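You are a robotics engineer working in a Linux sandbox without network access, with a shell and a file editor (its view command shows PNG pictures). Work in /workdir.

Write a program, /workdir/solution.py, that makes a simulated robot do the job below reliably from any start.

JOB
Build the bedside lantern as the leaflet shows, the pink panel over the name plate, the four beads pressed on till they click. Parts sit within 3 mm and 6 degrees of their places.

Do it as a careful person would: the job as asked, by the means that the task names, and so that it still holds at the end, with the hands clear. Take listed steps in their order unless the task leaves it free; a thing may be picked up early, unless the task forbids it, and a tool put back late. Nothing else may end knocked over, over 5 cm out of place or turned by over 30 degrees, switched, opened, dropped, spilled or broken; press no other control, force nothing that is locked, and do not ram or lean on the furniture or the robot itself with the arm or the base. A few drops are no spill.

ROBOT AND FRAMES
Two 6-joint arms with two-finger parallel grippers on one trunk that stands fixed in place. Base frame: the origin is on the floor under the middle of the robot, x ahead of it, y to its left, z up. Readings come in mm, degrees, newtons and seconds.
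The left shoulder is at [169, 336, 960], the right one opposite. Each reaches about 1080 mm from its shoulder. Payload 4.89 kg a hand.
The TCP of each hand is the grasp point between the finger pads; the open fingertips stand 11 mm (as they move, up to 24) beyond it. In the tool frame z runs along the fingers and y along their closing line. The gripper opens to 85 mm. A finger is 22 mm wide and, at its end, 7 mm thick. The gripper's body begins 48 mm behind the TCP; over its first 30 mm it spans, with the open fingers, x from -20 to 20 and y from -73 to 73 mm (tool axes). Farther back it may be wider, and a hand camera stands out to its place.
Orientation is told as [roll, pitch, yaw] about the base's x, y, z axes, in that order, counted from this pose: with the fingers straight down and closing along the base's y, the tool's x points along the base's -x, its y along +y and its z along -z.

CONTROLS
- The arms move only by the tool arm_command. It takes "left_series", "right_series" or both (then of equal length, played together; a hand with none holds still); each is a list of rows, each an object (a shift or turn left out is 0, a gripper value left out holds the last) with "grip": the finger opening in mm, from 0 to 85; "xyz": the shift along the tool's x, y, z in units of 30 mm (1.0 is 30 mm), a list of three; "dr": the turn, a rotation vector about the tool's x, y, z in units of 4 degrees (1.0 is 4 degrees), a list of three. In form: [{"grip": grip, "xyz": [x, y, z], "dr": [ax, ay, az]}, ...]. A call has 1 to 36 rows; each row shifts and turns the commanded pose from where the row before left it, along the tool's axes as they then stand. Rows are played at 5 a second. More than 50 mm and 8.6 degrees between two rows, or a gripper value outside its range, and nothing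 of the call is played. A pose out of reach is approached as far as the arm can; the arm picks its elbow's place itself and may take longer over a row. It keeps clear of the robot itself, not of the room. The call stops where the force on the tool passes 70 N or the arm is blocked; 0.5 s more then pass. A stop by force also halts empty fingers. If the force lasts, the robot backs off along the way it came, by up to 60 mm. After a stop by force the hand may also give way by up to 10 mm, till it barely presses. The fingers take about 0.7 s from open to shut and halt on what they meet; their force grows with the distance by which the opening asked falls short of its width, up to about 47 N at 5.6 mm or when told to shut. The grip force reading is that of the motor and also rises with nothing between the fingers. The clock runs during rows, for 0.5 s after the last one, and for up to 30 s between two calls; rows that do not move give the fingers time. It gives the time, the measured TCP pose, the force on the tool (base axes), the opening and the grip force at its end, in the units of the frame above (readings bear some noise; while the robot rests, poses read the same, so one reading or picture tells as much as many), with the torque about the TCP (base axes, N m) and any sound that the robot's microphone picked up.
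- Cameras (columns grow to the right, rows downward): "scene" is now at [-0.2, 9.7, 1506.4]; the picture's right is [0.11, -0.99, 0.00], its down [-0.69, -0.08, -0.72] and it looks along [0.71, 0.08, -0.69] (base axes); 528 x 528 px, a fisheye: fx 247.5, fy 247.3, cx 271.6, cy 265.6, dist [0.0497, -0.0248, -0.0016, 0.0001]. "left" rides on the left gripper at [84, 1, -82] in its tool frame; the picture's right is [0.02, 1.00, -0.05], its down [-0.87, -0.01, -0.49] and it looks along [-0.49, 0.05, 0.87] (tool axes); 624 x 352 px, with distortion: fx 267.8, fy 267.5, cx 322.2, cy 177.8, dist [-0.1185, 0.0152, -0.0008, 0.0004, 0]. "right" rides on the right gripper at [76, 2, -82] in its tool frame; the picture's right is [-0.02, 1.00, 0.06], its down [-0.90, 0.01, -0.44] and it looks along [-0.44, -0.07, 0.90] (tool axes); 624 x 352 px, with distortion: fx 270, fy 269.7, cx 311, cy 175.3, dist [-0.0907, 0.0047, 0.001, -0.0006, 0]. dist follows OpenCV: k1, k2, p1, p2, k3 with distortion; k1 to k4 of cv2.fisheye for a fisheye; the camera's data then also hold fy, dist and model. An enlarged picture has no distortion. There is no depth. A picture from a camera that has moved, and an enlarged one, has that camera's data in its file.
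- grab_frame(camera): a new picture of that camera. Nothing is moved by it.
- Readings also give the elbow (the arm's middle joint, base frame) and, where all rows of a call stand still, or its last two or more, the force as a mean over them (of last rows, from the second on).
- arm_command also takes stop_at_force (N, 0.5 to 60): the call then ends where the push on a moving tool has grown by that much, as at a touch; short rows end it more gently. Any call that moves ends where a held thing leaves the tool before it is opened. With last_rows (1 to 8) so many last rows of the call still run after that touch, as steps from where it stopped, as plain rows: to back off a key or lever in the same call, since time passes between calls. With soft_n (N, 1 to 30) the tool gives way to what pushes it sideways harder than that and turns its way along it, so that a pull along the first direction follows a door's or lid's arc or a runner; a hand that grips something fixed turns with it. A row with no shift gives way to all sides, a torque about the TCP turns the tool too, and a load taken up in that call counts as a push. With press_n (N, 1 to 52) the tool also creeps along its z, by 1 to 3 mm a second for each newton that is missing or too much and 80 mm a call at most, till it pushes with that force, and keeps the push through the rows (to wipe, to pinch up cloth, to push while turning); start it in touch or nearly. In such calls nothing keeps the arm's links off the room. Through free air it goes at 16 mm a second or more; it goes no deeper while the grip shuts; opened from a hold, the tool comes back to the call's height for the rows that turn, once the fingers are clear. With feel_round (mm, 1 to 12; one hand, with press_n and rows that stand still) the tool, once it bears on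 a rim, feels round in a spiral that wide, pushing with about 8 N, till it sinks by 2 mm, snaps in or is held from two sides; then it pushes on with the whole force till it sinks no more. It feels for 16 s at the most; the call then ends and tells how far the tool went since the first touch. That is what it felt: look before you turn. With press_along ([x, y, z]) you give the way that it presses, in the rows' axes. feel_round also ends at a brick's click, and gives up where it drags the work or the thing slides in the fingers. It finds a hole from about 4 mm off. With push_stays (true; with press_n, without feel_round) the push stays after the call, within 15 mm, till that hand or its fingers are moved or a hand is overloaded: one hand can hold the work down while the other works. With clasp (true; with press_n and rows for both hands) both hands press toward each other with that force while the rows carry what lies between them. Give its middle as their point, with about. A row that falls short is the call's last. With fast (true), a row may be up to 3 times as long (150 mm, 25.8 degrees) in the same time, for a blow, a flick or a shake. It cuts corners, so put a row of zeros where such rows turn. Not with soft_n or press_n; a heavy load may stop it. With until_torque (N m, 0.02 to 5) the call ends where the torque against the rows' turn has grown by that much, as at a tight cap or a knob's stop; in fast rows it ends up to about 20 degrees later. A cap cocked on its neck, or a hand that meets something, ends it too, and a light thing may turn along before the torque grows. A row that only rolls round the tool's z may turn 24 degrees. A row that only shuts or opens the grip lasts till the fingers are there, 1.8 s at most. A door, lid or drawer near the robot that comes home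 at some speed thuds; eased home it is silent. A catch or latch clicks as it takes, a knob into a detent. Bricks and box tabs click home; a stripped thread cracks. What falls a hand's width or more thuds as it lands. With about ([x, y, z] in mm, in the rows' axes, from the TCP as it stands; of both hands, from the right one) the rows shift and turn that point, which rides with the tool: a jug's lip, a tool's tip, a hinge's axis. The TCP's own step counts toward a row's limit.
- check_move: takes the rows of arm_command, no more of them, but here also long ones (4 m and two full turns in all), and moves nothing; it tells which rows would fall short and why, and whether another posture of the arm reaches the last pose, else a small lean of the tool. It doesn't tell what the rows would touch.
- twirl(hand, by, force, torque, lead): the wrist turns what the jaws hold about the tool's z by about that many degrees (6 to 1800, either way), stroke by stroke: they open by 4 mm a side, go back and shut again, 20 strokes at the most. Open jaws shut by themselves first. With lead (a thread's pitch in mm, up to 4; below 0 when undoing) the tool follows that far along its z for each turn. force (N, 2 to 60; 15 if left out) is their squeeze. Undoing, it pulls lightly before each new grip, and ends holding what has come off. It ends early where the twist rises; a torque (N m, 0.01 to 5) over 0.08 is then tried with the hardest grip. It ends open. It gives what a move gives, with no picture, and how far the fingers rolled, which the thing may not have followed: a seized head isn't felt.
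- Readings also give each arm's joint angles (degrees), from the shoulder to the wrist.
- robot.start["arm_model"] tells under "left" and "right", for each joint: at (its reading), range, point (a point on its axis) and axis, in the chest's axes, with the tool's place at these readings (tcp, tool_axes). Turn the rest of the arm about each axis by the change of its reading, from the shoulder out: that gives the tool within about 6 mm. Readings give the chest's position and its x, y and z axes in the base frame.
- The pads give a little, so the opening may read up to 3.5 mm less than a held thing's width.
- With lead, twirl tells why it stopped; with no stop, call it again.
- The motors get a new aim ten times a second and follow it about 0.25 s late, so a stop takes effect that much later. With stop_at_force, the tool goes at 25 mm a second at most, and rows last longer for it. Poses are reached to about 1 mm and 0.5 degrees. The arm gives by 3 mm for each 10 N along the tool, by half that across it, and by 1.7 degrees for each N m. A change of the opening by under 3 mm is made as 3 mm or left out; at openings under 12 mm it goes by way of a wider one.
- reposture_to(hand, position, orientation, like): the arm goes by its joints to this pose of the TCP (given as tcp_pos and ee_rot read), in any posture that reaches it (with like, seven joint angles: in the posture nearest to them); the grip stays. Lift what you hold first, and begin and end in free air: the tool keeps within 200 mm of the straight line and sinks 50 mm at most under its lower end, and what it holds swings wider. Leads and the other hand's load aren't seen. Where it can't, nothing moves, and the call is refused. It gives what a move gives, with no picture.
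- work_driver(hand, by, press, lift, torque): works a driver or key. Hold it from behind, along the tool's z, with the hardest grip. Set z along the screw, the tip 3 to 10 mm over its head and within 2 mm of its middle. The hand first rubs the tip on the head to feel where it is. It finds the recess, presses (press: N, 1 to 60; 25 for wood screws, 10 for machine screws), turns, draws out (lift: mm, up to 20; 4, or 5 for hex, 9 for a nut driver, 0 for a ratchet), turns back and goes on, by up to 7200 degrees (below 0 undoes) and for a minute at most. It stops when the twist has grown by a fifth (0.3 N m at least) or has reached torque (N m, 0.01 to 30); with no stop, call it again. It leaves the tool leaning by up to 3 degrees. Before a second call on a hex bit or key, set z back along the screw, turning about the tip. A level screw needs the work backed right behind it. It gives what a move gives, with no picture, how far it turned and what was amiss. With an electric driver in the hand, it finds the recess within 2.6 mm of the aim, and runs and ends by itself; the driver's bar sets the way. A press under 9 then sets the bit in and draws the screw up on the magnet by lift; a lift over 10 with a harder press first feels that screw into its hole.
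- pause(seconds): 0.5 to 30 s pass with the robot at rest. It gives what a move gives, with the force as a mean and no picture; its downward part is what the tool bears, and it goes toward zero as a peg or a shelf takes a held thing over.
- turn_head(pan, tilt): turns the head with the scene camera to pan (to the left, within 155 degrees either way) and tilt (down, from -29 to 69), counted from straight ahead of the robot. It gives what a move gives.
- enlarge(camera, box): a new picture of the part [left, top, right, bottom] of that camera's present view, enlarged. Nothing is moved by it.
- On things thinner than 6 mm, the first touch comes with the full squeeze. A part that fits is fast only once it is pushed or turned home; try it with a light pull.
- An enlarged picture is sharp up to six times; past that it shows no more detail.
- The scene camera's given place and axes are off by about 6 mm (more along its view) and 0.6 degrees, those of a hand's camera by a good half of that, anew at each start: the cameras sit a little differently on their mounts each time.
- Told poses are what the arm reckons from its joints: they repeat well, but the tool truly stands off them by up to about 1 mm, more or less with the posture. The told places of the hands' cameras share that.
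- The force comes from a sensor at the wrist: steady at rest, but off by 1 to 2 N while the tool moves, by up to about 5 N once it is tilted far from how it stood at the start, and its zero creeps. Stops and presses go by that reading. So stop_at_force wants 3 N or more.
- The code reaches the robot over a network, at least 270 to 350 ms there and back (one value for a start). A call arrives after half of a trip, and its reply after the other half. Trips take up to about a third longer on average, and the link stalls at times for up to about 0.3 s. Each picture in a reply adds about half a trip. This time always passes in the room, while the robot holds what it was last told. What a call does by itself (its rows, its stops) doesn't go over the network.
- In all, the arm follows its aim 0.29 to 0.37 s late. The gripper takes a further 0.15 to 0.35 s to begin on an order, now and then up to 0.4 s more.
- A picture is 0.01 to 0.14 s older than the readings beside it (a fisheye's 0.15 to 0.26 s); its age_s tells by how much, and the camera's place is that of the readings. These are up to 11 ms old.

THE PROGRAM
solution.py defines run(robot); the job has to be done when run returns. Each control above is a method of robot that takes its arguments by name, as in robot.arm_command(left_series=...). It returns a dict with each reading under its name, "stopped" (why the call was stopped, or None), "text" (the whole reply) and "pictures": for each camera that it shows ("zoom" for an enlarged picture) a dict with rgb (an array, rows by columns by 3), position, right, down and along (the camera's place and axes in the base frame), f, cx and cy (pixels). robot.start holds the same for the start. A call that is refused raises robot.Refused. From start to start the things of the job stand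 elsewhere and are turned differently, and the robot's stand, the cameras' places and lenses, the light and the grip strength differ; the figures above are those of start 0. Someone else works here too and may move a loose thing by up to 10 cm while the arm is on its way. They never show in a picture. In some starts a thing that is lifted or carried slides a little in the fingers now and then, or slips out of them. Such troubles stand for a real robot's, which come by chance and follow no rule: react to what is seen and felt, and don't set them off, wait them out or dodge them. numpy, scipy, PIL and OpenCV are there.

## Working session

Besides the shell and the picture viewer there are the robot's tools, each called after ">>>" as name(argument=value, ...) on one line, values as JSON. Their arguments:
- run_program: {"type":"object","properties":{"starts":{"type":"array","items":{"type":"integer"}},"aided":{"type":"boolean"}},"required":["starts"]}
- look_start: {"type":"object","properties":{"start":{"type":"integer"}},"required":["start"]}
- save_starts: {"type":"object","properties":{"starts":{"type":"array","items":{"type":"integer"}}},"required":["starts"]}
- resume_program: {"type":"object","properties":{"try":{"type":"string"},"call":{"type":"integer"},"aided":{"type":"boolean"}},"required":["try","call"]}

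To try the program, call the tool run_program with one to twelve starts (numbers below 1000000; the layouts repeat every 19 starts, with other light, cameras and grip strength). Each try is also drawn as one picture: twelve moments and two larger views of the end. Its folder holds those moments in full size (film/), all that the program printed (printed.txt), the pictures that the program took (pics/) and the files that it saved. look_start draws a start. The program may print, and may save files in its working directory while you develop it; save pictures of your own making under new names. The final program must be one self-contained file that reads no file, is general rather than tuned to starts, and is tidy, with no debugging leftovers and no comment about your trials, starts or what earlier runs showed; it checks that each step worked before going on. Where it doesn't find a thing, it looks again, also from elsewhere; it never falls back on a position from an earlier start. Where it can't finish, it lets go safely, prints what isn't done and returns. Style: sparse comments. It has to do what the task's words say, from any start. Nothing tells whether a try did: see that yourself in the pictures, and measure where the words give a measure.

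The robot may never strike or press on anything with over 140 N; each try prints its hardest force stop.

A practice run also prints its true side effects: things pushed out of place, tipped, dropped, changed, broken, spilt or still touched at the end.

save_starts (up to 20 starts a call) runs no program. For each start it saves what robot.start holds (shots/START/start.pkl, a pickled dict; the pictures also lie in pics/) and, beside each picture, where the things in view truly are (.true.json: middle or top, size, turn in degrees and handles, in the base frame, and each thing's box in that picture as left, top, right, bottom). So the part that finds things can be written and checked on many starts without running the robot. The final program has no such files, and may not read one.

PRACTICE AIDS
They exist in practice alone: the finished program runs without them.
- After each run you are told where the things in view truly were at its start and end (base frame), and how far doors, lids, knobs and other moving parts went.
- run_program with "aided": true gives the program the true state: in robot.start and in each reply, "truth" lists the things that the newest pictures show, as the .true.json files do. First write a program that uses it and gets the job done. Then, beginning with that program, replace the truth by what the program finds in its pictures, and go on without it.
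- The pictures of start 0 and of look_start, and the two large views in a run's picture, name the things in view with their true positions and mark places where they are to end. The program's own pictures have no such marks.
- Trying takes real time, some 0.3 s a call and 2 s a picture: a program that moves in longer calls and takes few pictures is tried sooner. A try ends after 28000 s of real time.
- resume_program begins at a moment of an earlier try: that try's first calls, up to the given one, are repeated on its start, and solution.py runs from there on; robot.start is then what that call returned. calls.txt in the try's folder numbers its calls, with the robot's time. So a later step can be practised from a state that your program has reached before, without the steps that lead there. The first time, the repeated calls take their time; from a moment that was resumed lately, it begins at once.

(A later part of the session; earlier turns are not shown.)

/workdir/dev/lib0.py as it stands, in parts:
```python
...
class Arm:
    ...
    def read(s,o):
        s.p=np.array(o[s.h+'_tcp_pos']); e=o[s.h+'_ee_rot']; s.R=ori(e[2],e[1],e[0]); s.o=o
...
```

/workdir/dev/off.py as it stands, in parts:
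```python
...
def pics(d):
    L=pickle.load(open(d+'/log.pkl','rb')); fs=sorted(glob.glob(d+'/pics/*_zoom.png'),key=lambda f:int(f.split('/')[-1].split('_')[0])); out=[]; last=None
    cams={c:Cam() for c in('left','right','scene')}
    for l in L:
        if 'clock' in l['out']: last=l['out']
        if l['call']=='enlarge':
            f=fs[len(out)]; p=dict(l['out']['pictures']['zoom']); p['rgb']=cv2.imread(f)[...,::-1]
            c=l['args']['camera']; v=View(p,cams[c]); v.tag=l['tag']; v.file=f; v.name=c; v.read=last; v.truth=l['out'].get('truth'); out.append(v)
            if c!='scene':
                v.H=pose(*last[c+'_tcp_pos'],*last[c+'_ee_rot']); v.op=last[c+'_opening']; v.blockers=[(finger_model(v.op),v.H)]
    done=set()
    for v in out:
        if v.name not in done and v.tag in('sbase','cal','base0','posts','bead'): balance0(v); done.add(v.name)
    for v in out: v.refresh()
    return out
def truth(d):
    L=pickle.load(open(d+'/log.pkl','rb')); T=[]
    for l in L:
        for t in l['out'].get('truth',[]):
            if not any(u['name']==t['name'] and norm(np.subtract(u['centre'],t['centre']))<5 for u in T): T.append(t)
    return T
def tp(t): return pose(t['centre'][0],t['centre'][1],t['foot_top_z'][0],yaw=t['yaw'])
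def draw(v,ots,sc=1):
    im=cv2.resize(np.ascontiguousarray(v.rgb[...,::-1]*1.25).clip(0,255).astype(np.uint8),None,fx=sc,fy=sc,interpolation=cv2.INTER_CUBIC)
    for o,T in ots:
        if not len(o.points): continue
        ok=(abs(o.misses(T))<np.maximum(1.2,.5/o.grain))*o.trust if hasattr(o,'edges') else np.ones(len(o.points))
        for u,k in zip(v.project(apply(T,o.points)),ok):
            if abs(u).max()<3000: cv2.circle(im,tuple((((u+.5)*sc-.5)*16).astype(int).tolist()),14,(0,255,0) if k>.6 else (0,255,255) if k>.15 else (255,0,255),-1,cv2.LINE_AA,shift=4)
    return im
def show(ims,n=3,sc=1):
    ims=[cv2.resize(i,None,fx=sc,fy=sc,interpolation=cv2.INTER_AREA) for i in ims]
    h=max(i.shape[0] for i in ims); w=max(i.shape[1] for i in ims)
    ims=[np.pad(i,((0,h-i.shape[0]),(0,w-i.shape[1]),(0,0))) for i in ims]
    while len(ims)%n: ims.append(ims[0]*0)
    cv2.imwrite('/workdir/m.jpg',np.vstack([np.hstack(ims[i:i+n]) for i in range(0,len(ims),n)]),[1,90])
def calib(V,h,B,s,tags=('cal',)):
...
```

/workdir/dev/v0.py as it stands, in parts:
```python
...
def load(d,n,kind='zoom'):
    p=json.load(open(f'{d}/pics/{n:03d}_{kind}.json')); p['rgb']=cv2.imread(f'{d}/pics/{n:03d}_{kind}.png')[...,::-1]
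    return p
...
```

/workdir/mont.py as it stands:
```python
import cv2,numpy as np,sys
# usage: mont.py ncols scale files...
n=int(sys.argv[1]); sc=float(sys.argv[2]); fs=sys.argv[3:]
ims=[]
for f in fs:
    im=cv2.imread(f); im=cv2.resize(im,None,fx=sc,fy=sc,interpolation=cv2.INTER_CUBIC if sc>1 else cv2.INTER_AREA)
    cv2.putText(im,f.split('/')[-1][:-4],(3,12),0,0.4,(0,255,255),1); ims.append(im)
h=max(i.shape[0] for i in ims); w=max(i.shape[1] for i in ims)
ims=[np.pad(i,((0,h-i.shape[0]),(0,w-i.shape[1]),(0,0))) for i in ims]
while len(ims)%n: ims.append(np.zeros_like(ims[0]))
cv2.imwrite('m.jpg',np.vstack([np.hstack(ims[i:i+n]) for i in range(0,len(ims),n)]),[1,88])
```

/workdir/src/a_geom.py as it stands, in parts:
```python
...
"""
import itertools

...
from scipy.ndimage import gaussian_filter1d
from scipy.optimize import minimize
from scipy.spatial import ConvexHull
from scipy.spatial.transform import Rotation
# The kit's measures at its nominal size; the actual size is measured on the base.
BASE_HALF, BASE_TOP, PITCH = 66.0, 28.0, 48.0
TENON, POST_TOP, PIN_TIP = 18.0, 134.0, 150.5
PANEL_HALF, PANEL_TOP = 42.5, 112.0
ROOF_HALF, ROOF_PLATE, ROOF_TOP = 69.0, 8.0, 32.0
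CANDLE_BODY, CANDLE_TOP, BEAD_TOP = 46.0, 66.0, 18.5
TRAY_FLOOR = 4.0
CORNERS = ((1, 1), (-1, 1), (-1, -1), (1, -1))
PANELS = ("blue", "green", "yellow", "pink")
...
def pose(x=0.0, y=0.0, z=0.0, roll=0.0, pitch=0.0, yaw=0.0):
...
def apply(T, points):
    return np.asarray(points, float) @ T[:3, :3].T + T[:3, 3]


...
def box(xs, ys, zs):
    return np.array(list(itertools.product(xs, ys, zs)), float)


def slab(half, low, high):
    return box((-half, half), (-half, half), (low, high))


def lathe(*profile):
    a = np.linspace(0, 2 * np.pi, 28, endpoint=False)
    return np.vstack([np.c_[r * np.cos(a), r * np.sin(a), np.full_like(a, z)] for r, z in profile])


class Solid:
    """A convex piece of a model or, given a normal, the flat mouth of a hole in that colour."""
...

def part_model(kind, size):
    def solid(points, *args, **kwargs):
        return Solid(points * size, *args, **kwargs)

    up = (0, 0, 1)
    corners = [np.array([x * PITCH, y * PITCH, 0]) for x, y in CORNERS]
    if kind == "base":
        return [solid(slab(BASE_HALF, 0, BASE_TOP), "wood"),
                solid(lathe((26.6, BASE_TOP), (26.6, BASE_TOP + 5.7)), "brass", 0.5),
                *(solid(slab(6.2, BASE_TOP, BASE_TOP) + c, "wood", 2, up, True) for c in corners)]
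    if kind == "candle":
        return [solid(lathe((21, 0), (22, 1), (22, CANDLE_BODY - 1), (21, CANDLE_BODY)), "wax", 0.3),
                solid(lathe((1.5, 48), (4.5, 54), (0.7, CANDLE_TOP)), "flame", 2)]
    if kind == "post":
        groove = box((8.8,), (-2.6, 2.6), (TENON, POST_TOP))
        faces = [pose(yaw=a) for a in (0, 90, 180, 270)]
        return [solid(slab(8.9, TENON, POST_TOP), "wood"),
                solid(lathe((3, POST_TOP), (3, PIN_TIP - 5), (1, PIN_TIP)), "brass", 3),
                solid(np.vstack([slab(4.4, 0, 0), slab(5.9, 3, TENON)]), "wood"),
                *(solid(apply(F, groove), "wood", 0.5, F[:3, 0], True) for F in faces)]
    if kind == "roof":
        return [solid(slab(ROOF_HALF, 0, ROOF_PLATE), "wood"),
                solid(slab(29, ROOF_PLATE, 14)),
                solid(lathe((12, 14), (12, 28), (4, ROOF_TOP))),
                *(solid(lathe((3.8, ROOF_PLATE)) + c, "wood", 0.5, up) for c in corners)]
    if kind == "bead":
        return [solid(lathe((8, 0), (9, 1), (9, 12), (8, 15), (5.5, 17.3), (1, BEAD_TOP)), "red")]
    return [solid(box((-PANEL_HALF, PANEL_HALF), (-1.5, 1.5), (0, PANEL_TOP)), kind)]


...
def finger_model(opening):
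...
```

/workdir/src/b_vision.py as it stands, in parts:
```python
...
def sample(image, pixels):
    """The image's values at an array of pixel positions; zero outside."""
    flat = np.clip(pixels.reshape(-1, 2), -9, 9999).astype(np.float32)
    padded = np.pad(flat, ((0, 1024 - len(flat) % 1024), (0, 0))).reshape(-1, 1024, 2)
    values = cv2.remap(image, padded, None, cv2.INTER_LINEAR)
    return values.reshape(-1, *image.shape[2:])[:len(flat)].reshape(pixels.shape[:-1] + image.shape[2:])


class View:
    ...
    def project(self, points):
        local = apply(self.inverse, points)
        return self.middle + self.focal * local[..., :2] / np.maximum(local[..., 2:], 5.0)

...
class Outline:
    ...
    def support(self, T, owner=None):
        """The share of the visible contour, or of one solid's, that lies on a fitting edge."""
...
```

View /workdir/start0/pics/000_scene.png

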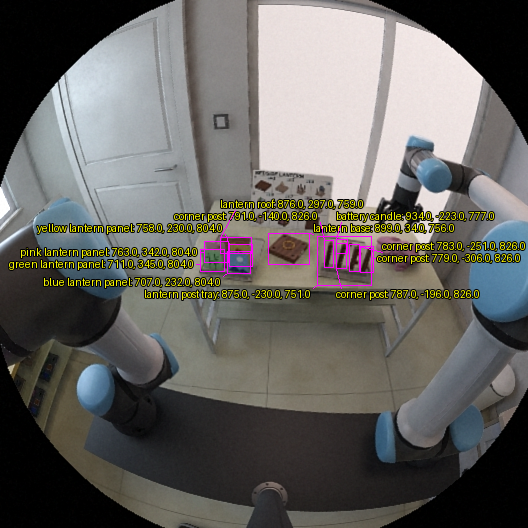

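```bash
cd /workdir && ls runs/006_start20 runs/006_start20/pics && cat summ2.py && python3 summ2.py | cut -c1-260 && python3 mont.py 4 0.7 runs/006_start20/pics/*zoom.png
```

```text
runs/006_start20:
calls.txt
film
film.png
log.pkl
pics
printed.txt
solution.py

runs/006_start20/pics:
000_left.json
000_left.png
000_right.json
000_right.png
000_scene.json
000_scene.png
005_scene.json
005_scene.png
006_zoom.json
006_zoom.png
007_zoom.json
007_zoom.png
008_zoom.json
008_zoom.png
009_zoom.json
009_zoom.png
010_zoom.json
010_zoom.png
013_zoom.json
013_zoom.png
014_zoom.json
014_zoom.png
016_zoom.json
016_zoom.png
019_zoom.json
019_zoom.png
020_zoom.json
020_zoom.png
024_zoom.json
024_zoom.png
026_zoom.json
026_zoom.png
029_zoom.json
029_zoom.png
034_zoom.json
034_zoom.png
035_zoom.json
035_zoom.png
038_zoom.json
038_zoom.png
041_zoom.json
041_zoom.png
042_zoom.json
042_zoom.png
046_zoom.json
046_zoom.png
048_zoom.json
048_zoom.png
import json,pickle,sys,glob,numpy as np
for s in sys.argv[1:]:
    th={}
    for f in glob.glob(f'shots/{s}/pics/*.true.json'):
        for t in json.load(open(f))['things']:
            th[(t['name'],tuple(t['centre']))]=t
    st=pickle.load(open(f'shots/{s}/start.pkl','rb'))
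    T=list(th.values())
    def g(n): return [t for t in T if t['name'].endswith(n)]
    def m(n):
        a=g(n); return (len(a),np.mean([t['centre'][:2] for t in a],0).astype(int).tolist()) if a else None
    b=g('base')[0]
    print(s,'base',b['centre'][:2],b['size'][0],b['yaw'],'z',b['foot_top_z'][0],'post',m('post'),'pan',m('panel'),'roof',m('roof'),'cand',m('candle'),'bead',m('bead'),[t['tilt'] for t in g('bead')+g('panel')+g('post')], set(t['name'] for t in T if not any(k in t['name'] for k in('lantern','post','bead','candle'))) or '')
```

View /workdir/m.jpg

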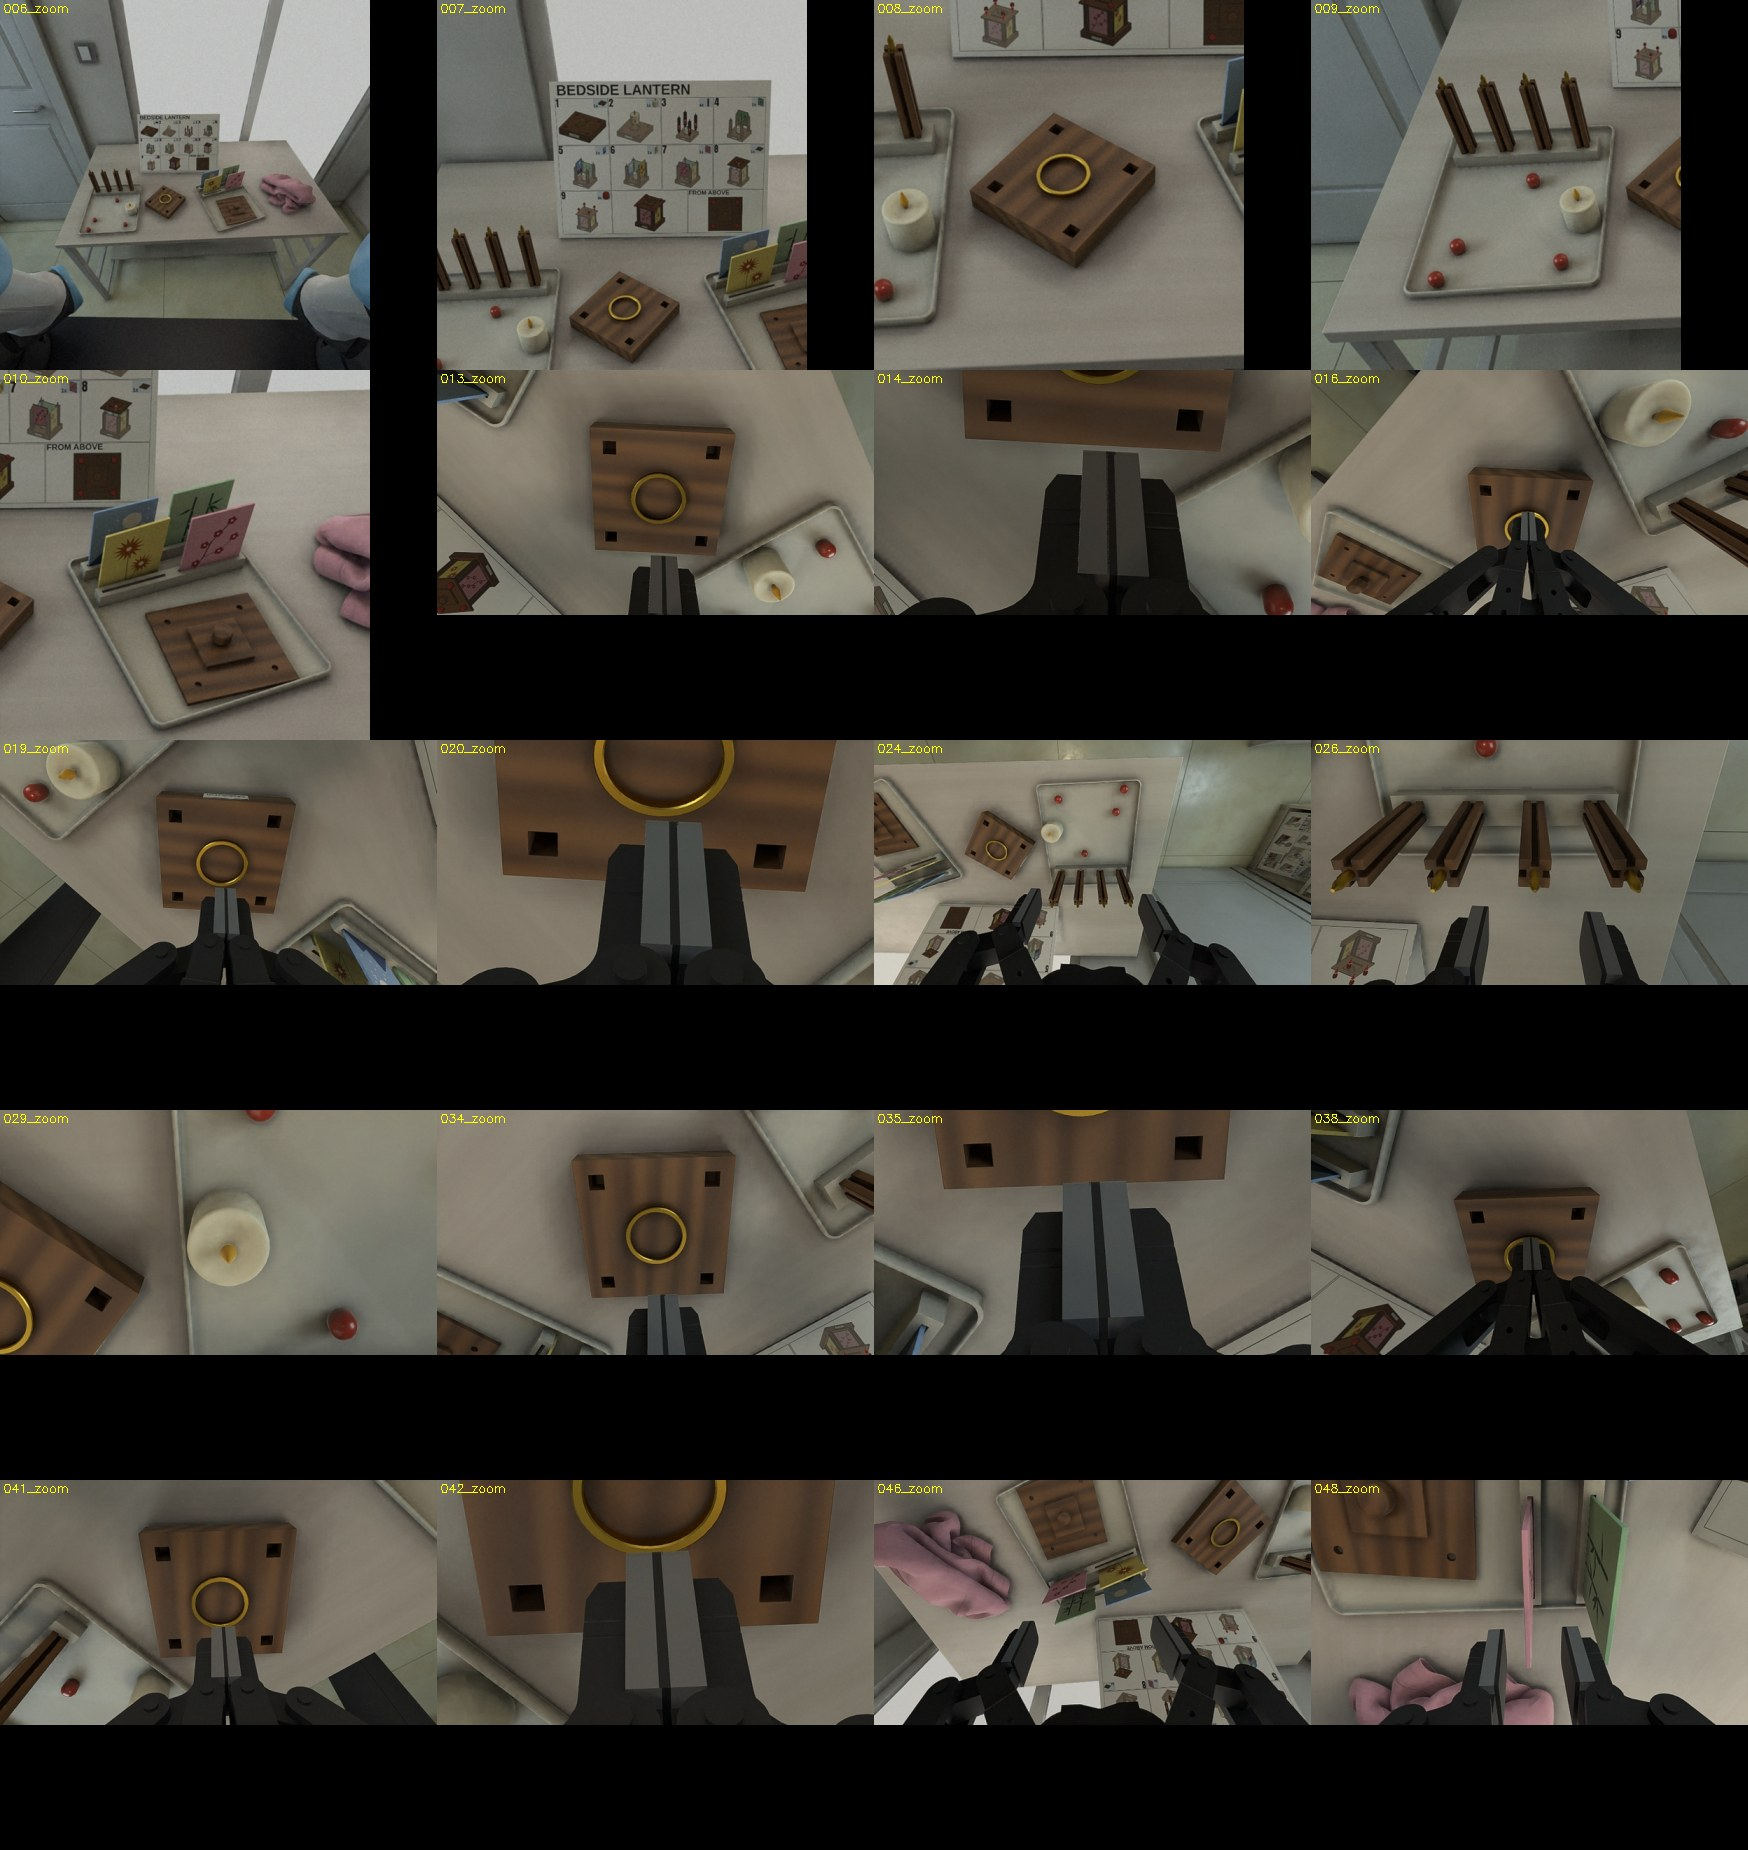

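```bash
cd /workdir && cat > dev/lay.py <<'E'
import json,glob,numpy as np
def layout(s):
    th={}
    for f in glob.glob(f'/workdir/shots/{s}/pics/*.true.json'):
        for t in json.load(open(f))['things']: th[(t['name'],tuple(t['centre']))]=t
    return list(th.values())
if __name__=='__main__':
  for s in range(19):
    T=layout(s); g=lambda n:[t for t in T if t['name'].endswith(n)]
    b=g('base')[0]; B=np.array(b['centre'][:2])
    d=lambda p:(int(np.hypot(p[0]-60,p[1]-420)),int(np.hypot(p[0]-60,p[1]+420)))
    def far(n): 
        a=g(n); return '%s%d:%d'%(n[:4],len(a),max(min(d(t['centre'])) for t in a)) if a else n[:4]+'-'
    tr=[(t['name'][8:12],np.round(t['centre'][:2]).astype(int).tolist(),int(t['yaw'])) for t in g('tray')]
    lf=[(np.round(t['centre'][:2]).astype(int).tolist()) for t in T if 'leaf' in t['name']]
    print(s,'B',B.astype(int),'s%.2f'%(b['size'][0]/132),int(b['yaw']),d(B),*[far(n) for n in('post','panel','roof','candle','bead')],tr,lf)
E
python3 dev/lay.py
```

```text
0 B [899  34] s1.07 -26 (923, 953) post4:782 pane4:723 roof1:825 cand1:895 bead4:928 [('post', [875, -230], 86)] []
1 B [646  92] s1.03 146 (671, 778) post4:670 pane4:747 roof1:581 cand1:558 bead4:600 [('post', [616, 331], -85)] []
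2 B [695 192] s0.99 -35 (674, 881) post4:658 pane4:826 roof1:678 cand1:495 bead4:584 [('post', [611, 500], -69)] []
3 B [564 142] s1.06 120 (575, 754) post4:556 pane4:769 roof1:596 cand1:350 bead4:517 [('pane', [620, -96], -78)] []
4 B [728 -44] s0.98 -109 (813, 766) post4:688 pane4:766 roof1:613 cand1:562 bead3:623 [('post', [632, -306], -97), ('pane', [684, 218], -95)] []
5 B [781 -67] s0.94 100 (870, 802) post4:678 pane4:803 roof1:661 cand1:479 bead4:642 [('pane', [721, 196], -96)] []
6 B [590 -45] s1.00 153 (705, 649) post4:686 pane4:654 roof1:518 cand1:635 bead4:623 [('post', [630, 246], -107)] []
7 B [600 -84] s1.08 13 (738, 636) post4:481 pane4:538 roof1:640 cand1:567 bead4:666 [('pane', [613, 228], 80)] []
8 B [744 -17] s0.94 72 (811, 793) post4:660 pane4:723 roof1:584 cand1:563 bead4:625 [('post', [611, 256], -105)] []
9 B [611  19] s0.94 33 (681, 704) post4:702 pane4:659 roof1:512 cand1:516 bead4:644 [('pane', [583, -239], -84)] []
10 B [657 119] s1.05 0 (668, 804) post4:608 pane4:494 roof1:582 cand1:782 bead4:757 [('pane', [591, 380], 100)] []
11 B [ 768 -180] s0.93 -114 (928, 747) post4:476 pane4:698 roof1:759 cand1:633 bead4:627 [('post', [605, -427], 92)] []
12 B [681   8] s1.00 -24 (745, 754) post4:704 pane4:754 roof1:595 cand1:497 bead4:666 [('post', [637, -275], -98)] []
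13 B [701 -56] s1.07 86 (798, 737) post4:540 pane4:670 roof1:769 cand1:676 bead4:665 [('post', [628, -320], 76)] []
14 B [657  89] s0.92 115 (682, 784) post4:698 pane4:761 roof1:606 cand1:546 bead4:591 [('pane', [686, -206], -75)] []
15 B [744  21] s1.04 71 (791, 813) post4:496 pane4:540 roof1:624 cand1:643 bead4:641 [('post', [621, -298], 100)] []
16 B [ 601 -131] s0.97 -73 (772, 613) post4:630 pane4:717 roof1:565 cand1:498 bead4:585 [('post', [591, -344], -88)] []
17 B [626 -74] s1.04 -102 (751, 663) post4:556 pane4:738 roof1:569 cand1:433 bead4:507 [('pane', [640, 182], -110)] []
18 B [656 136] s1.05 -36 (660, 815) post4:638 pane4:445 roof1:520 cand1:651 bead4:794 [('pane', [537, 393], 106)] []
```

```bash
cd /workdir && cat > dev/t6.py <<'E'
exec(open('/workdir/dev/off.py').read())
from lay import layout
for s in range(19):
    T=layout(s); g=lambda n:[t for t in T if t['name'].endswith(n)]
    sc=g('base')[0]['size'][0]/132
    for tr in g('tray'):
        F=inv(tp(tr)); loc=lambda n:np.array([apply(F,t['centre'])[:2] for t in g(n)])
        r=lambda a:np.round(a).astype(int).tolist()
        if 'post' in tr['name']: print(s,'%.2f'%sc,r(np.array(tr['size'])/sc),'row',r(loc('post').mean(0)/sc),r(np.ptp(loc('post'),axis=0)/sc),'c',r(loc('candle')/sc),'b',r(loc('bead')/sc),'B',r(loc('base')))
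        else: print(s,'%.2f'%sc,r(np.array(tr['size'])/sc),'pan',r(loc('panel').mean(0)/sc),r(np.ptp(loc('panel'),axis=0)/sc),'roof',r(loc('roof')/sc),'B',r(loc('base')))
print(g('bead')[0],g('candle')[0],g('roof')[0],g('post')[0],sep='\n')
E
cd dev && python3 t6.py; cd ..; python3 - <<'E'
exec(open('/workdir/dev/off.py').read())
for d in('runs/004_start4','runs/005_start4'):
    print([(i,v.tag,v.name[0]) for i,v in enumerate(pics(d))])
E
```

```text
0 1.07 [229, 269, 25] row [0, 84] [156, 0] c [[10, -55]] b [[-75, -37], [-57, 24], [-36, -98], [-100, 49]] B [[265, -6]]
1 1.03 [230, 270, 25] row [0, 86] [156, 1] c [[87, -35]] b [[-65, -69], [14, 34], [67, -101], [-79, -117]] B [[241, 9]]
2 0.99 [230, 270, 25] row [-1, 85] [156, 1] c [[-71, -50]] b [[66, 10], [-82, 36], [102, -97], [22, -73]] B [[318, -32]]
3 1.06 [230, 271, 25] pan [0, 80] [106, 49] roof [[6, -49]] B [[-244, -5]]
4 0.98 [229, 269, 25] row [0, 85] [155, 2] c [[-89, -61]] b [[-41, 16], [6, -51], [18, 48]] B [[-272, 63]]
4 0.98 [229, 269, 24] pan [0, 79] [106, 49] roof [[-10, -42]] B [[257, 67]]
5 0.94 [229, 269, 23] pan [-1, 79] [106, 48] roof [[-6, -38]] B [[255, 87]]
6 1.00 [231, 271, 25] row [0, 85] [157, 1] c [[-12, 39]] b [[96, 16], [92, -87], [39, 27], [-57, -96]] B [[290, 47]]
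7 1.08 [229, 270, 24] pan [1, 80] [106, 48] roof [[1, -51]] B [[-310, -41]]
8 0.94 [231, 270, 26] row [0, 85] [157, 1] c [[-45, -12]] b [[97, 38], [36, 43], [-6, 54], [-48, -98]] B [[229, 199]]
9 0.94 [230, 269, 24] pan [1, 79] [106, 49] roof [[0, -45]] B [[-254, 55]]
10 1.05 [230, 270, 24] pan [0, 79] [106, 48] roof [[-16, -44]] B [[-268, -20]]
11 0.93 [230, 269, 25] row [1, 84] [156, 1] c [[-41, -92]] b [[-83, -38], [-32, -29], [-97, -77], [-25, 27]] B [[241, -172]]
12 1.00 [231, 271, 25] row [-1, 85] [156, 1] c [[16, -100]] b [[-102, 30], [65, 17], [78, -89], [-52, -62]] B [[-286, 4]]
13 1.07 [229, 270, 25] row [1, 85] [156, 1] c [[22, -92]] b [[-13, 3], [-70, -111], [-6, 35], [-77, -27]] B [[274, -7]]
14 0.92 [230, 270, 24] pan [0, 80] [107, 48] roof [[17, -58]] B [[-292, 48]]
15 1.04 [230, 271, 25] row [0, 85] [157, 1] c [[22, -65]] b [[43, 45], [-59, -64], [-3, -7], [98, 55]] B [[293, -177]]
16 0.97 [230, 270, 25] row [-1, 85] [156, 1] c [[54, -36]] b [[-1, 10], [45, 54], [101, -98], [-59, 12]] B [[-213, 17]]
17 1.04 [230, 271, 24] pan [-1, 80] [106, 49] roof [[2, -56]] B [[245, 74]]
18 1.05 [230, 270, 24] pan [0, 80] [106, 49] roof [[-1, -42]] B [[-280, -44]]
{'name': 'roof bead', 'centre': [773.0, -161.0, 762.0], 'size': [19.0, 19.0, 19.0], 'yaw': -155.0, 'tilt': 0, 'foot_top_z': [752.0, 771.0], 'box': [25, 285, 42, 301]}
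{'name': 'battery candle', 'centre': [658.0, -161.0, 787.0], 'size': [46.0, 46.0, 69.0], 'yaw': 154.0, 'tilt': 0, 'foot_top_z': [752.0, 821.0], 'box': [-28, 226, 19, 271]}
{'name': 'lantern roof', 'centre': [580.0, 404.0, 769.0], 'size': [145.0, 145.0, 34.0], 'yaw': -79.0, 'tilt': 0, 'foot_top_z': [752.0, 786.0], 'box': [292, 115, 433, 241]}
{'name': 'corner post', 'centre': [612.0, -216.0, 834.0], 'size': [19.0, 19.0, 159.0], 'yaw': -80.0, 'tilt': 0, 'foot_top_z': [755.0, 914.0]}
[(0, 'base0', 'r'), (1, 'fing85', 'r'), (2, 'fing40', 'r'), (3, 'fing18', 'r'), (4, 'fing0', 'r'), (5, 'base-90', 'r'), (6, 'base90', 'r'), (7, 'baselow', 'r'), (8, 'ring', 'r'), (9, 'socket', 'r'), (10, 'candle', 'r'), (11, 'candle held', 'r'), (12, 'candle over', 'r'), (13, 'candle placed', 'r'), (14, 'post top', 'r'), (15, 'post', 'r'), (16, 'post held', 'r'), (17, 'post foot', 'r'), (18, 'post side', 'l'), (19, 'tenon side', 'l'), (20, 'top side', 'l'), (21, 'hand side', 'l'), (22, 'pin side', 'l'), (23, 'hand front', 'l'), (24, 'pin front', 'l')]
[(0, 'post over', 'r'), (1, 'post over', 'r'), (2, 'post over', 'r'), (3, 'post over', 'r'), (4, 'posts', 'l'), (5, 'posts', 'l'), (6, 'posts', 'l'), (7, 'panels', 'l'), (8, 'panel above', 'l'), (9, 'panel held', 'l'), (10, 'panel side', 'r'), (11, 'panel side2', 'r'), (12, 'panel over', 'l'), (13, 'panel above', 'l'), (14, 'panel held', 'l'), (15, 'panel over', 'l'), (16, 'panel above', 'l'), (17, 'panel held', 'l'), (18, 'panel over', 'l'), (19, 'panel above', 'l'), (20, 'panel held', 'l'), (21, 'panel over', 'l'), (22, 'walls', 'l'), (23, 'roof', 'l'), (24, 'roof held', 'l'), (25, 'roof side', 'r'), (26, 'roof under', 'r'), (27, 'roof over', 'l'), (28, 'roof on', 'l'), (29, 'bead', 'r'), (30, 'bead held', 'r'), (31, 'bead side', 'l'), (32, 'bead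 under', 'l'), (33, 'bead over', 'r'), (34, 'bead on', 'r'), (35, 'bead', 'r'), (36, 'bead held', 'r'), (37, 'bead over', 'r'), (38, 'bead on', 'r')]
```

```bash
cd /workdir && cat > dev/t7.py <<'E'
exec(open('/workdir/dev/off.py').read())
V=pics('runs/005_start4'); W=pics('runs/004_start4')
def rect(v,c,hw,hh,ppm):
    # vertical plane through c facing the camera
    d=c-v.eye; u=np.cross(d,[0,0,1]); u/=norm(u)
    a,b=np.meshgrid(np.arange(-hw,hw,1/ppm),np.arange(hh,-hh,-1/ppm))
    P=c+a[...,None]*u+b[...,None]*np.array([0,0,1.])
    im=(sample(v.rgb,v.project(P))[...,::-1]*1.4).clip(0,255).astype(np.uint8).copy()
    for k in range(-int(hw)//5*5,int(hw),5): cv2.line(im,(int((k+hw)*ppm),0),(int((k+hw)*ppm),9999),(0,255,255) if k==0 else (200,200,0),1)
    for k in range(-int(hh)//5*5,int(hh),5): cv2.line(im,(0,int((hh-k)*ppm)),(9999,int((hh-k)*ppm)),(0,255,255) if k==0 else (200,200,0),1)
    print(v.tag,'elev',np.degrees(np.arcsin(-d[2]/norm(d))),norm(d))
    return im
raw=lambda v:draw(v,[])
show([rect(V[31],V[31].H[:3,3]-[0,0,20],31,17.5,10),raw(V[32]),rect(V[25],V[25].H[:3,3]-[0,0,20],62,35,5),raw(V[23]),raw(V[24]),raw(V[30]),rect(W[24],W[24].H[:3,3]+[0,0,15],31,17.5,10),raw(W[11]),raw(V[33])],3,.9)
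E
python3 dev/t7.py
```

```text
bead side elev -5.427295746975963 113.12864358773157
roof side elev -4.960145162801587 111.03044627488443
pin front elev -21.72413479761158 121.03590376413105
```

View /workdir/m.jpg

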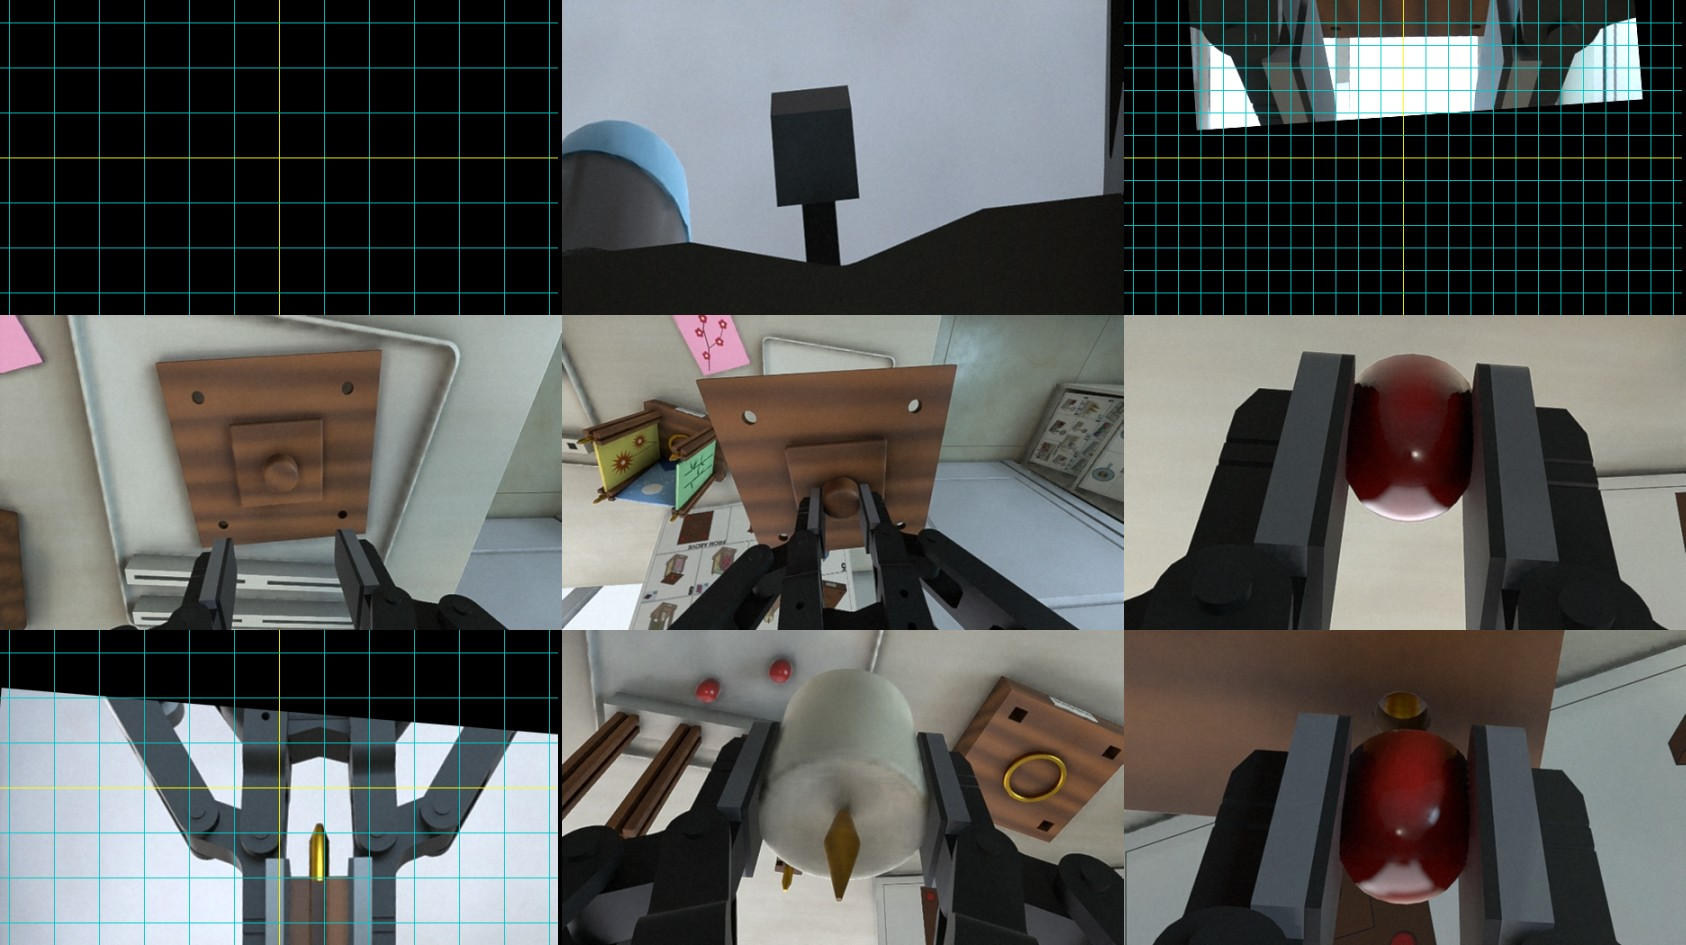

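```bash
cd /workdir && python3 - <<'E'
src=open('dev/t7.py').read().split('raw=lambda')[0]
exec(src)
raw=lambda v:draw(v,[])
o=lambda v:np.array(v.read[('left' if v.name=='right' else 'right')+'_tcp_pos'])
show([rect(V[31],o(V[31])-[0,0,20],31,17.5,10),rect(V[25],o(V[25])-[0,0,20],77.5,43.5,4),rect(W[24],o(W[24])+[0,0,15],31,17.5,10),raw(V[31]),raw(V[25]),rect(W[19],o(W[19])-[0,0,120],31,17.5,10)],3,.9)
E
```

```text
bead side elev -30.211468422084305 284.7814249560529
roof side elev -25.226270146281056 325.43856563105726
pin front elev -18.267366165728653 309.1385935143006
tenon side elev -11.918390132994727 301.66826150591316
```

View /workdir/m.jpg

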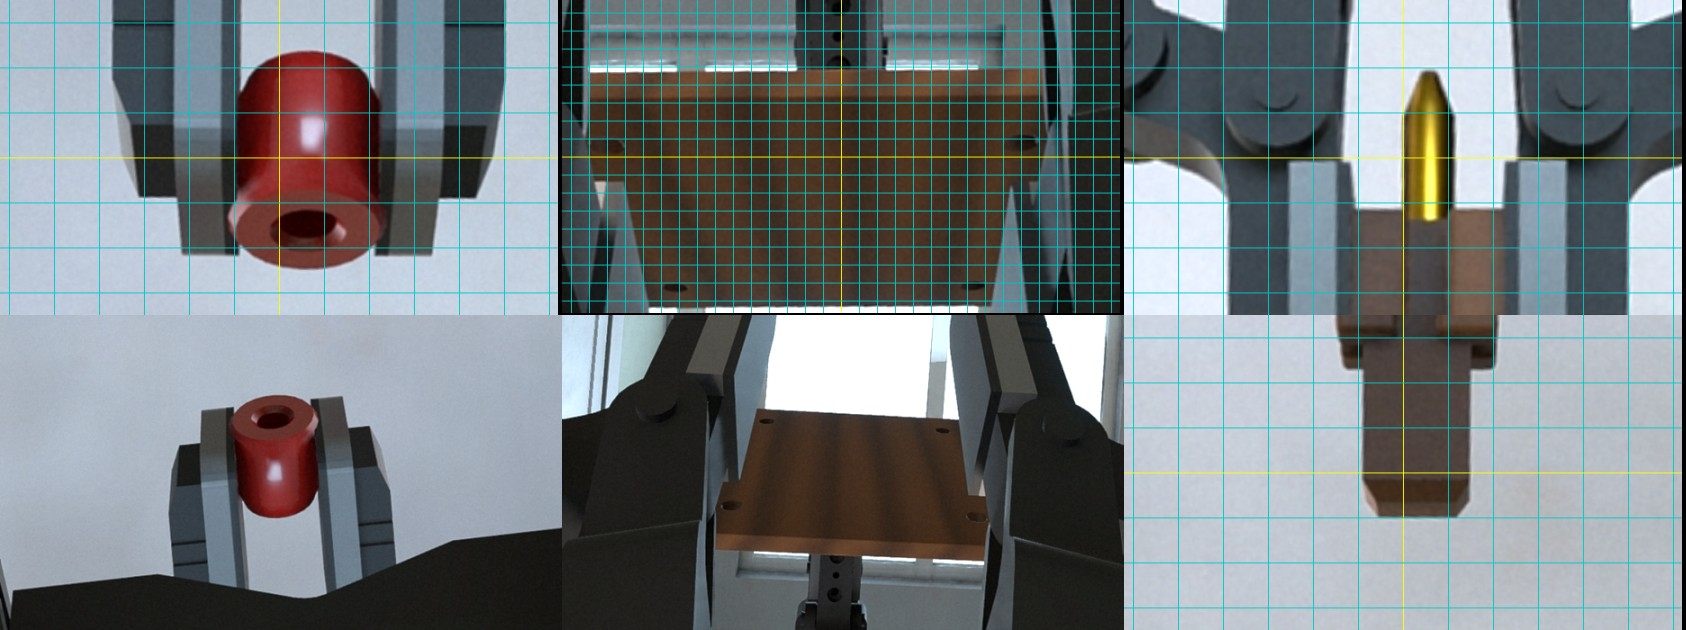

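```bash
cd /workdir && python3 - <<'E'
s=open('src/a_geom.py').read()
s=s.replace("ROOF_HALF, ROOF_PLATE, ROOF_TOP = 69.0, 8.0, 32.0","ROOF_HALF, ROOF_PLATE, PLINTH_TOP, ROOF_TOP = 69.0, 6.0, 14.0, 32.0")
s=s.replace("from scipy.optimize import minimize\n","")
a=s.index("def part_model"); 
s=s[:a].rstrip()+'''

    def distances(self, points):
        return (points @ self.planes[:, :3].T + self.planes[:, 3]).max(1)

    @functools.cached_property
    def cloud(self):
        """Points spread over the surface."""
        step = 5.0 if self.radius < 150 else 15.0
        axes = [np.linspace(low, high, int((high - low) / step) + 2)
                for low, high in zip(self.points.min(0), self.points.max(0))]
        grid = box(*axes)
        depth = -self.distances(grid)
        return np.vstack([self.points, grid[(depth > -0.01) & (depth < step * 0.7)]])


def model_of(kind, size):
    def solid(points, *args, **kwargs):
        return Solid(points * size, *args, **kwargs)

    up = (0, 0, 1)
    corners = [np.array([x * PITCH, y * PITCH, 0]) for x, y in CORNERS]
    if kind == "base":
        return [solid(slab(BASE_HALF, 0, BASE_TOP), "wood"),
                solid(lathe((26.6, BASE_TOP), (26.6, BASE_TOP + RING)), "brass", 0.5),
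                *(solid(slab(6.2, BASE_TOP, BASE_TOP) + c, "wood", 2, up, True) for c in corners)]
    if kind == "candle":
        return [solid(lathe((1.5, CANDLE_BODY), (4.5, 54), (0.7, CANDLE_TOP)), "flame", 2),
                solid(lathe((21, 0), (22, 1), (22, CANDLE_BODY - 1), (21, CANDLE_BODY)), "wax", 0.7)]
    if kind == "post":
        groove = box((8.8,), (-2.6, 2.6), (TENON, POST_TOP))
        faces = [pose(yaw=a) for a in (0, 90, 180, 270)]
        return [solid(lathe((3, POST_TOP), (3, PIN_TIP - 5), (1, PIN_TIP)), "brass", 3),
                solid(slab(8.9, TENON, POST_TOP), "wood"),
                solid(np.vstack([slab(4, 0, 0), slab(5.9, 3, TENON)]), "wood"),
                *(solid(apply(F, groove), "wood", 0.5, F[:3, 0], True) for F in faces)]
    if kind == "roof":
        return [solid(slab(ROOF_HALF, 0, ROOF_PLATE), "wood"),
                solid(slab(30, ROOF_PLATE, PLINTH_TOP)),
                solid(lathe((12, PLINTH_TOP), (12, 28), (4, ROOF_TOP))),
                *(solid(lathe((3.8, ROOF_PLATE)) + c, "wood", 0.5, up) for c in corners)]
    if kind == "bead":
        return [solid(lathe((8, 0), (9, 1), (9, 12), (8, 15), (5.5, 17.3), (1, BEAD_TOP)), "red")]
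    if kind in PANELS:
        return [solid(box((-PANEL_HALF, PANEL_HALF), (-1.5, 1.5), (0, PANEL_TOP)), kind)]
    if kind == "leaflet":
        return [Solid(np.vstack([box((-210, 210), (0, 195), (0,)), box((-210, 210), (95, 135), (268,))]))]
    racks = ((67, 103),) if kind == "post tray" else ((45, 68), (92, 115))
    return [*(solid(box((-115, 115), (131 * side, 135 * side), (0, RIM))) for side in (1, -1)),
            *(solid(box((111 * side, 115 * side), (-135, 135), (0, RIM))) for side in (1, -1)),
            *(solid(box((-106, 106), rack, (0, 25))) for rack in racks)]


def tip_length(opening):
    """How far the fingertips stand beyond the TCP."""
    return np.sqrt(57.15 ** 2 - (opening / 2 - 5.5) ** 2) - 33.0


def hand_model(opening):
    """The fingers with their links, the gripper's body, the camera and the wrist."""
    y, z = opening / 2, -tip_length(opening)
    finger = [box((-11, 11), (y, y + 7.4), (z, z + 37.5)),
              box((-8, 8), (y + 7, y + 14), (z + 7, z + 45)),
              np.vstack([box((-19.5, 19.5), (y + 1.5, y + 14), (z + 39,)),
                         box((-19.5, 19.5), (y + 31,), (z + 50,)),
                         box((-19.5, 19.5), (7, 54 + y * 0.45), (82,))])]
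    rest = [box((-20, 20), (-40, 40), (48, 78)), box((-98, -40), (-16, 16), (86, 120)),
            box((20, 58), (-20, 20), (65, 110)), lathe((42, 78), (42, 190)), lathe((62, 190), (62, 300))]
    return [Solid(p * (1, side, 1)) for p in finger for side in (1, -1)] + [Solid(p) for p in rest]
'''
s=s.replace("import itertools","import functools\nimport itertools")
s=s.replace("BASE_HALF, BASE_TOP, PITCH = 66.0, 28.0, 48.0","BASE_HALF, BASE_TOP, RING, PITCH = 66.0, 28.0, 5.7, 48.0")
s=s.replace("TRAY_FLOOR = 4.0","TRAY_FLOOR, RIM = 4.0, 11.0")
s=s.replace("box((-98, -40), (-16, 16), (86, 120))","box((-100, -40), (-16, 16), (68, 120))")
open('src/a_geom.py','w').write(s)
o=open('dev/off.py').read().replace("finger_model(v.op)","hand_model(v.op)[:7]"); open('dev/off.py','w').write(o)
E
cat > dev/t8.py <<'E'
exec(open('/workdir/dev/off.py').read())
# fit dimensions of the candle / bead from calibrated views
from lay import layout
ims=[]
for n in (20,21,22,23,24,25,27,28,45):
    d=f'runs/006_start{n}'; V=pics(d); T=truth(d); b=[t for t in T if t['name'].endswith('base')][0]
    v=[v for v in V if v.tag=='candle'][0]
    B,s,x,sup=calib(V,v.name,tp(b),b['size'][0]/132)
    c=tp([t for t in T if t['name'].endswith('candle')][0]); M=model_of('candle',s)
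    vs=[u for u in V if u.name==v.name and u.tag in('candle','over')]
    fl=lambda x:c@pose(x[0],x[1],x[2]+54*s)@np.diag([1+x[3],1+x[3],1+x[4],1])@pose(z=-54*s)
    bd=lambda x:c@pose(x[0],x[1])@np.diag([1+x[5],1+x[5],1+x[6],1])
    x,O=fit([(u,M[:1],fl,[]) for u in vs]+[(u,M[1:],bd,[]) for u in vs],[2,2,3,.2,.2,.05,.2],4)
    print(n,s,x,[round(o.support(f(x)),2) for o,f in zip(O,(fl,fl,bd,bd))])
    im=draw(v,[(O[1],fl(x)),(O[3],bd(x))],2); u=(v.project(apply(c,[0,0,30]))*2).astype(int); ims.append(im[max(0,u[1]-190):u[1]+190,u[0]-170:u[0]+170])
show(ims,5)
E
python3 dev/t8.py
```

```text
Traceback (most recent call last):
  File "/workdir/dev/t8.py", line 8, in <module>
    B,s,x,sup=calib(V,v.name,tp(b),b['size'][0]/132)
              ~~~~~^^^^^^^^^^^^^^^^^^^^^^^^^^^^^^^^^
  File "<string>", line 49, in calib
NameError: name 'part_model' is not defined. Did you mean: 'hand_model'?
```

View /workdir/m.jpg

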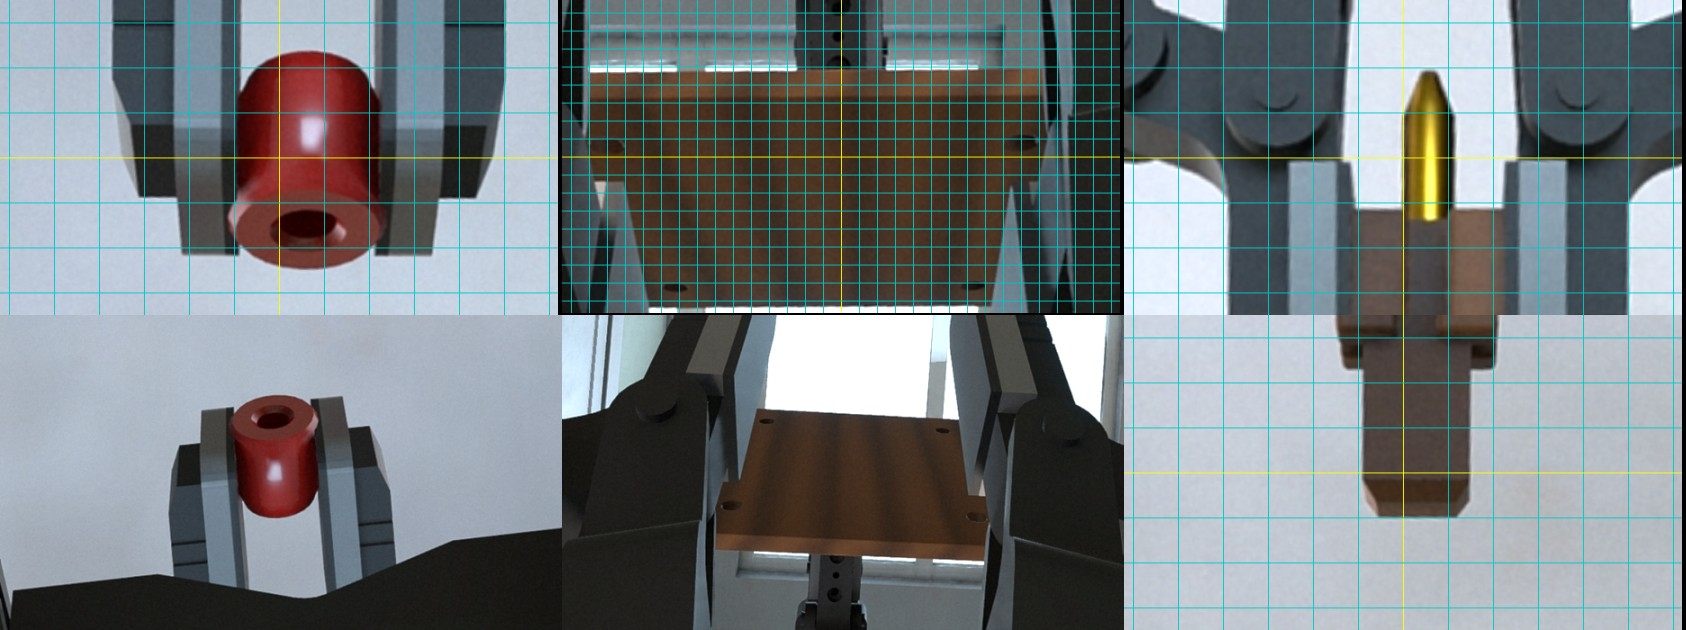

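```bash
cd /workdir && sed -i 's/part_model/model_of/' dev/off.py && echo "import os
if os.path.exists('/workdir/m.jpg'): os.remove('/workdir/m.jpg')" >> dev/off.py && python3 dev/t8.py
```

```text
20 1.0260474516499807 [ 0.88  0.9  -0.64 -0.08  0.1  -0.01  0.03] [0.92, 1.0, 0.75, 0.91]
21 0.9883758725559442 [-0.26 -0.36 -3.   -0.07  0.1   0.01 -0.03] [1.0, 1.0, 0.68, 0.92]
22 1.0602393657537093 [ 0.56  0.5  -2.38 -0.06  0.14  0.   -0.  ] [0.58, 1.0, 0.85, 0.92]
23 0.9824722918428874 [ 0.08 -1.09 -3.63 -0.1   0.05  0.01 -0.03] [0.83, 1.0, 0.85, 0.9]
24 0.935882629106315 [-0.17 -0.12 -2.51 -0.11  0.06 -0.01  0.01] [0.83, 1.0, 1.0, 0.88]
25 1.0027066658231731 [-0.03 -0.45 -3.24 -0.07  0.06  0.   -0.04] [0.55, 1.0, 0.91, 0.88]
27 0.9378336346370667 [-0.94  0.46 -2.85 -0.05  0.14  0.01 -0.04] [0.61, 1.0, 0.9, 0.95]
28 0.9348250598968466 [-0.42 -0.41 -2.68 -0.06  0.09  0.01 -0.03] [0.67, 1.0, 1.0, 0.89]
45 1.0826357679021987 [-0.32 -0.01 -3.71 -0.07  0.1   0.   -0.03] [0.75, 1.0, 0.87, 0.98]
```

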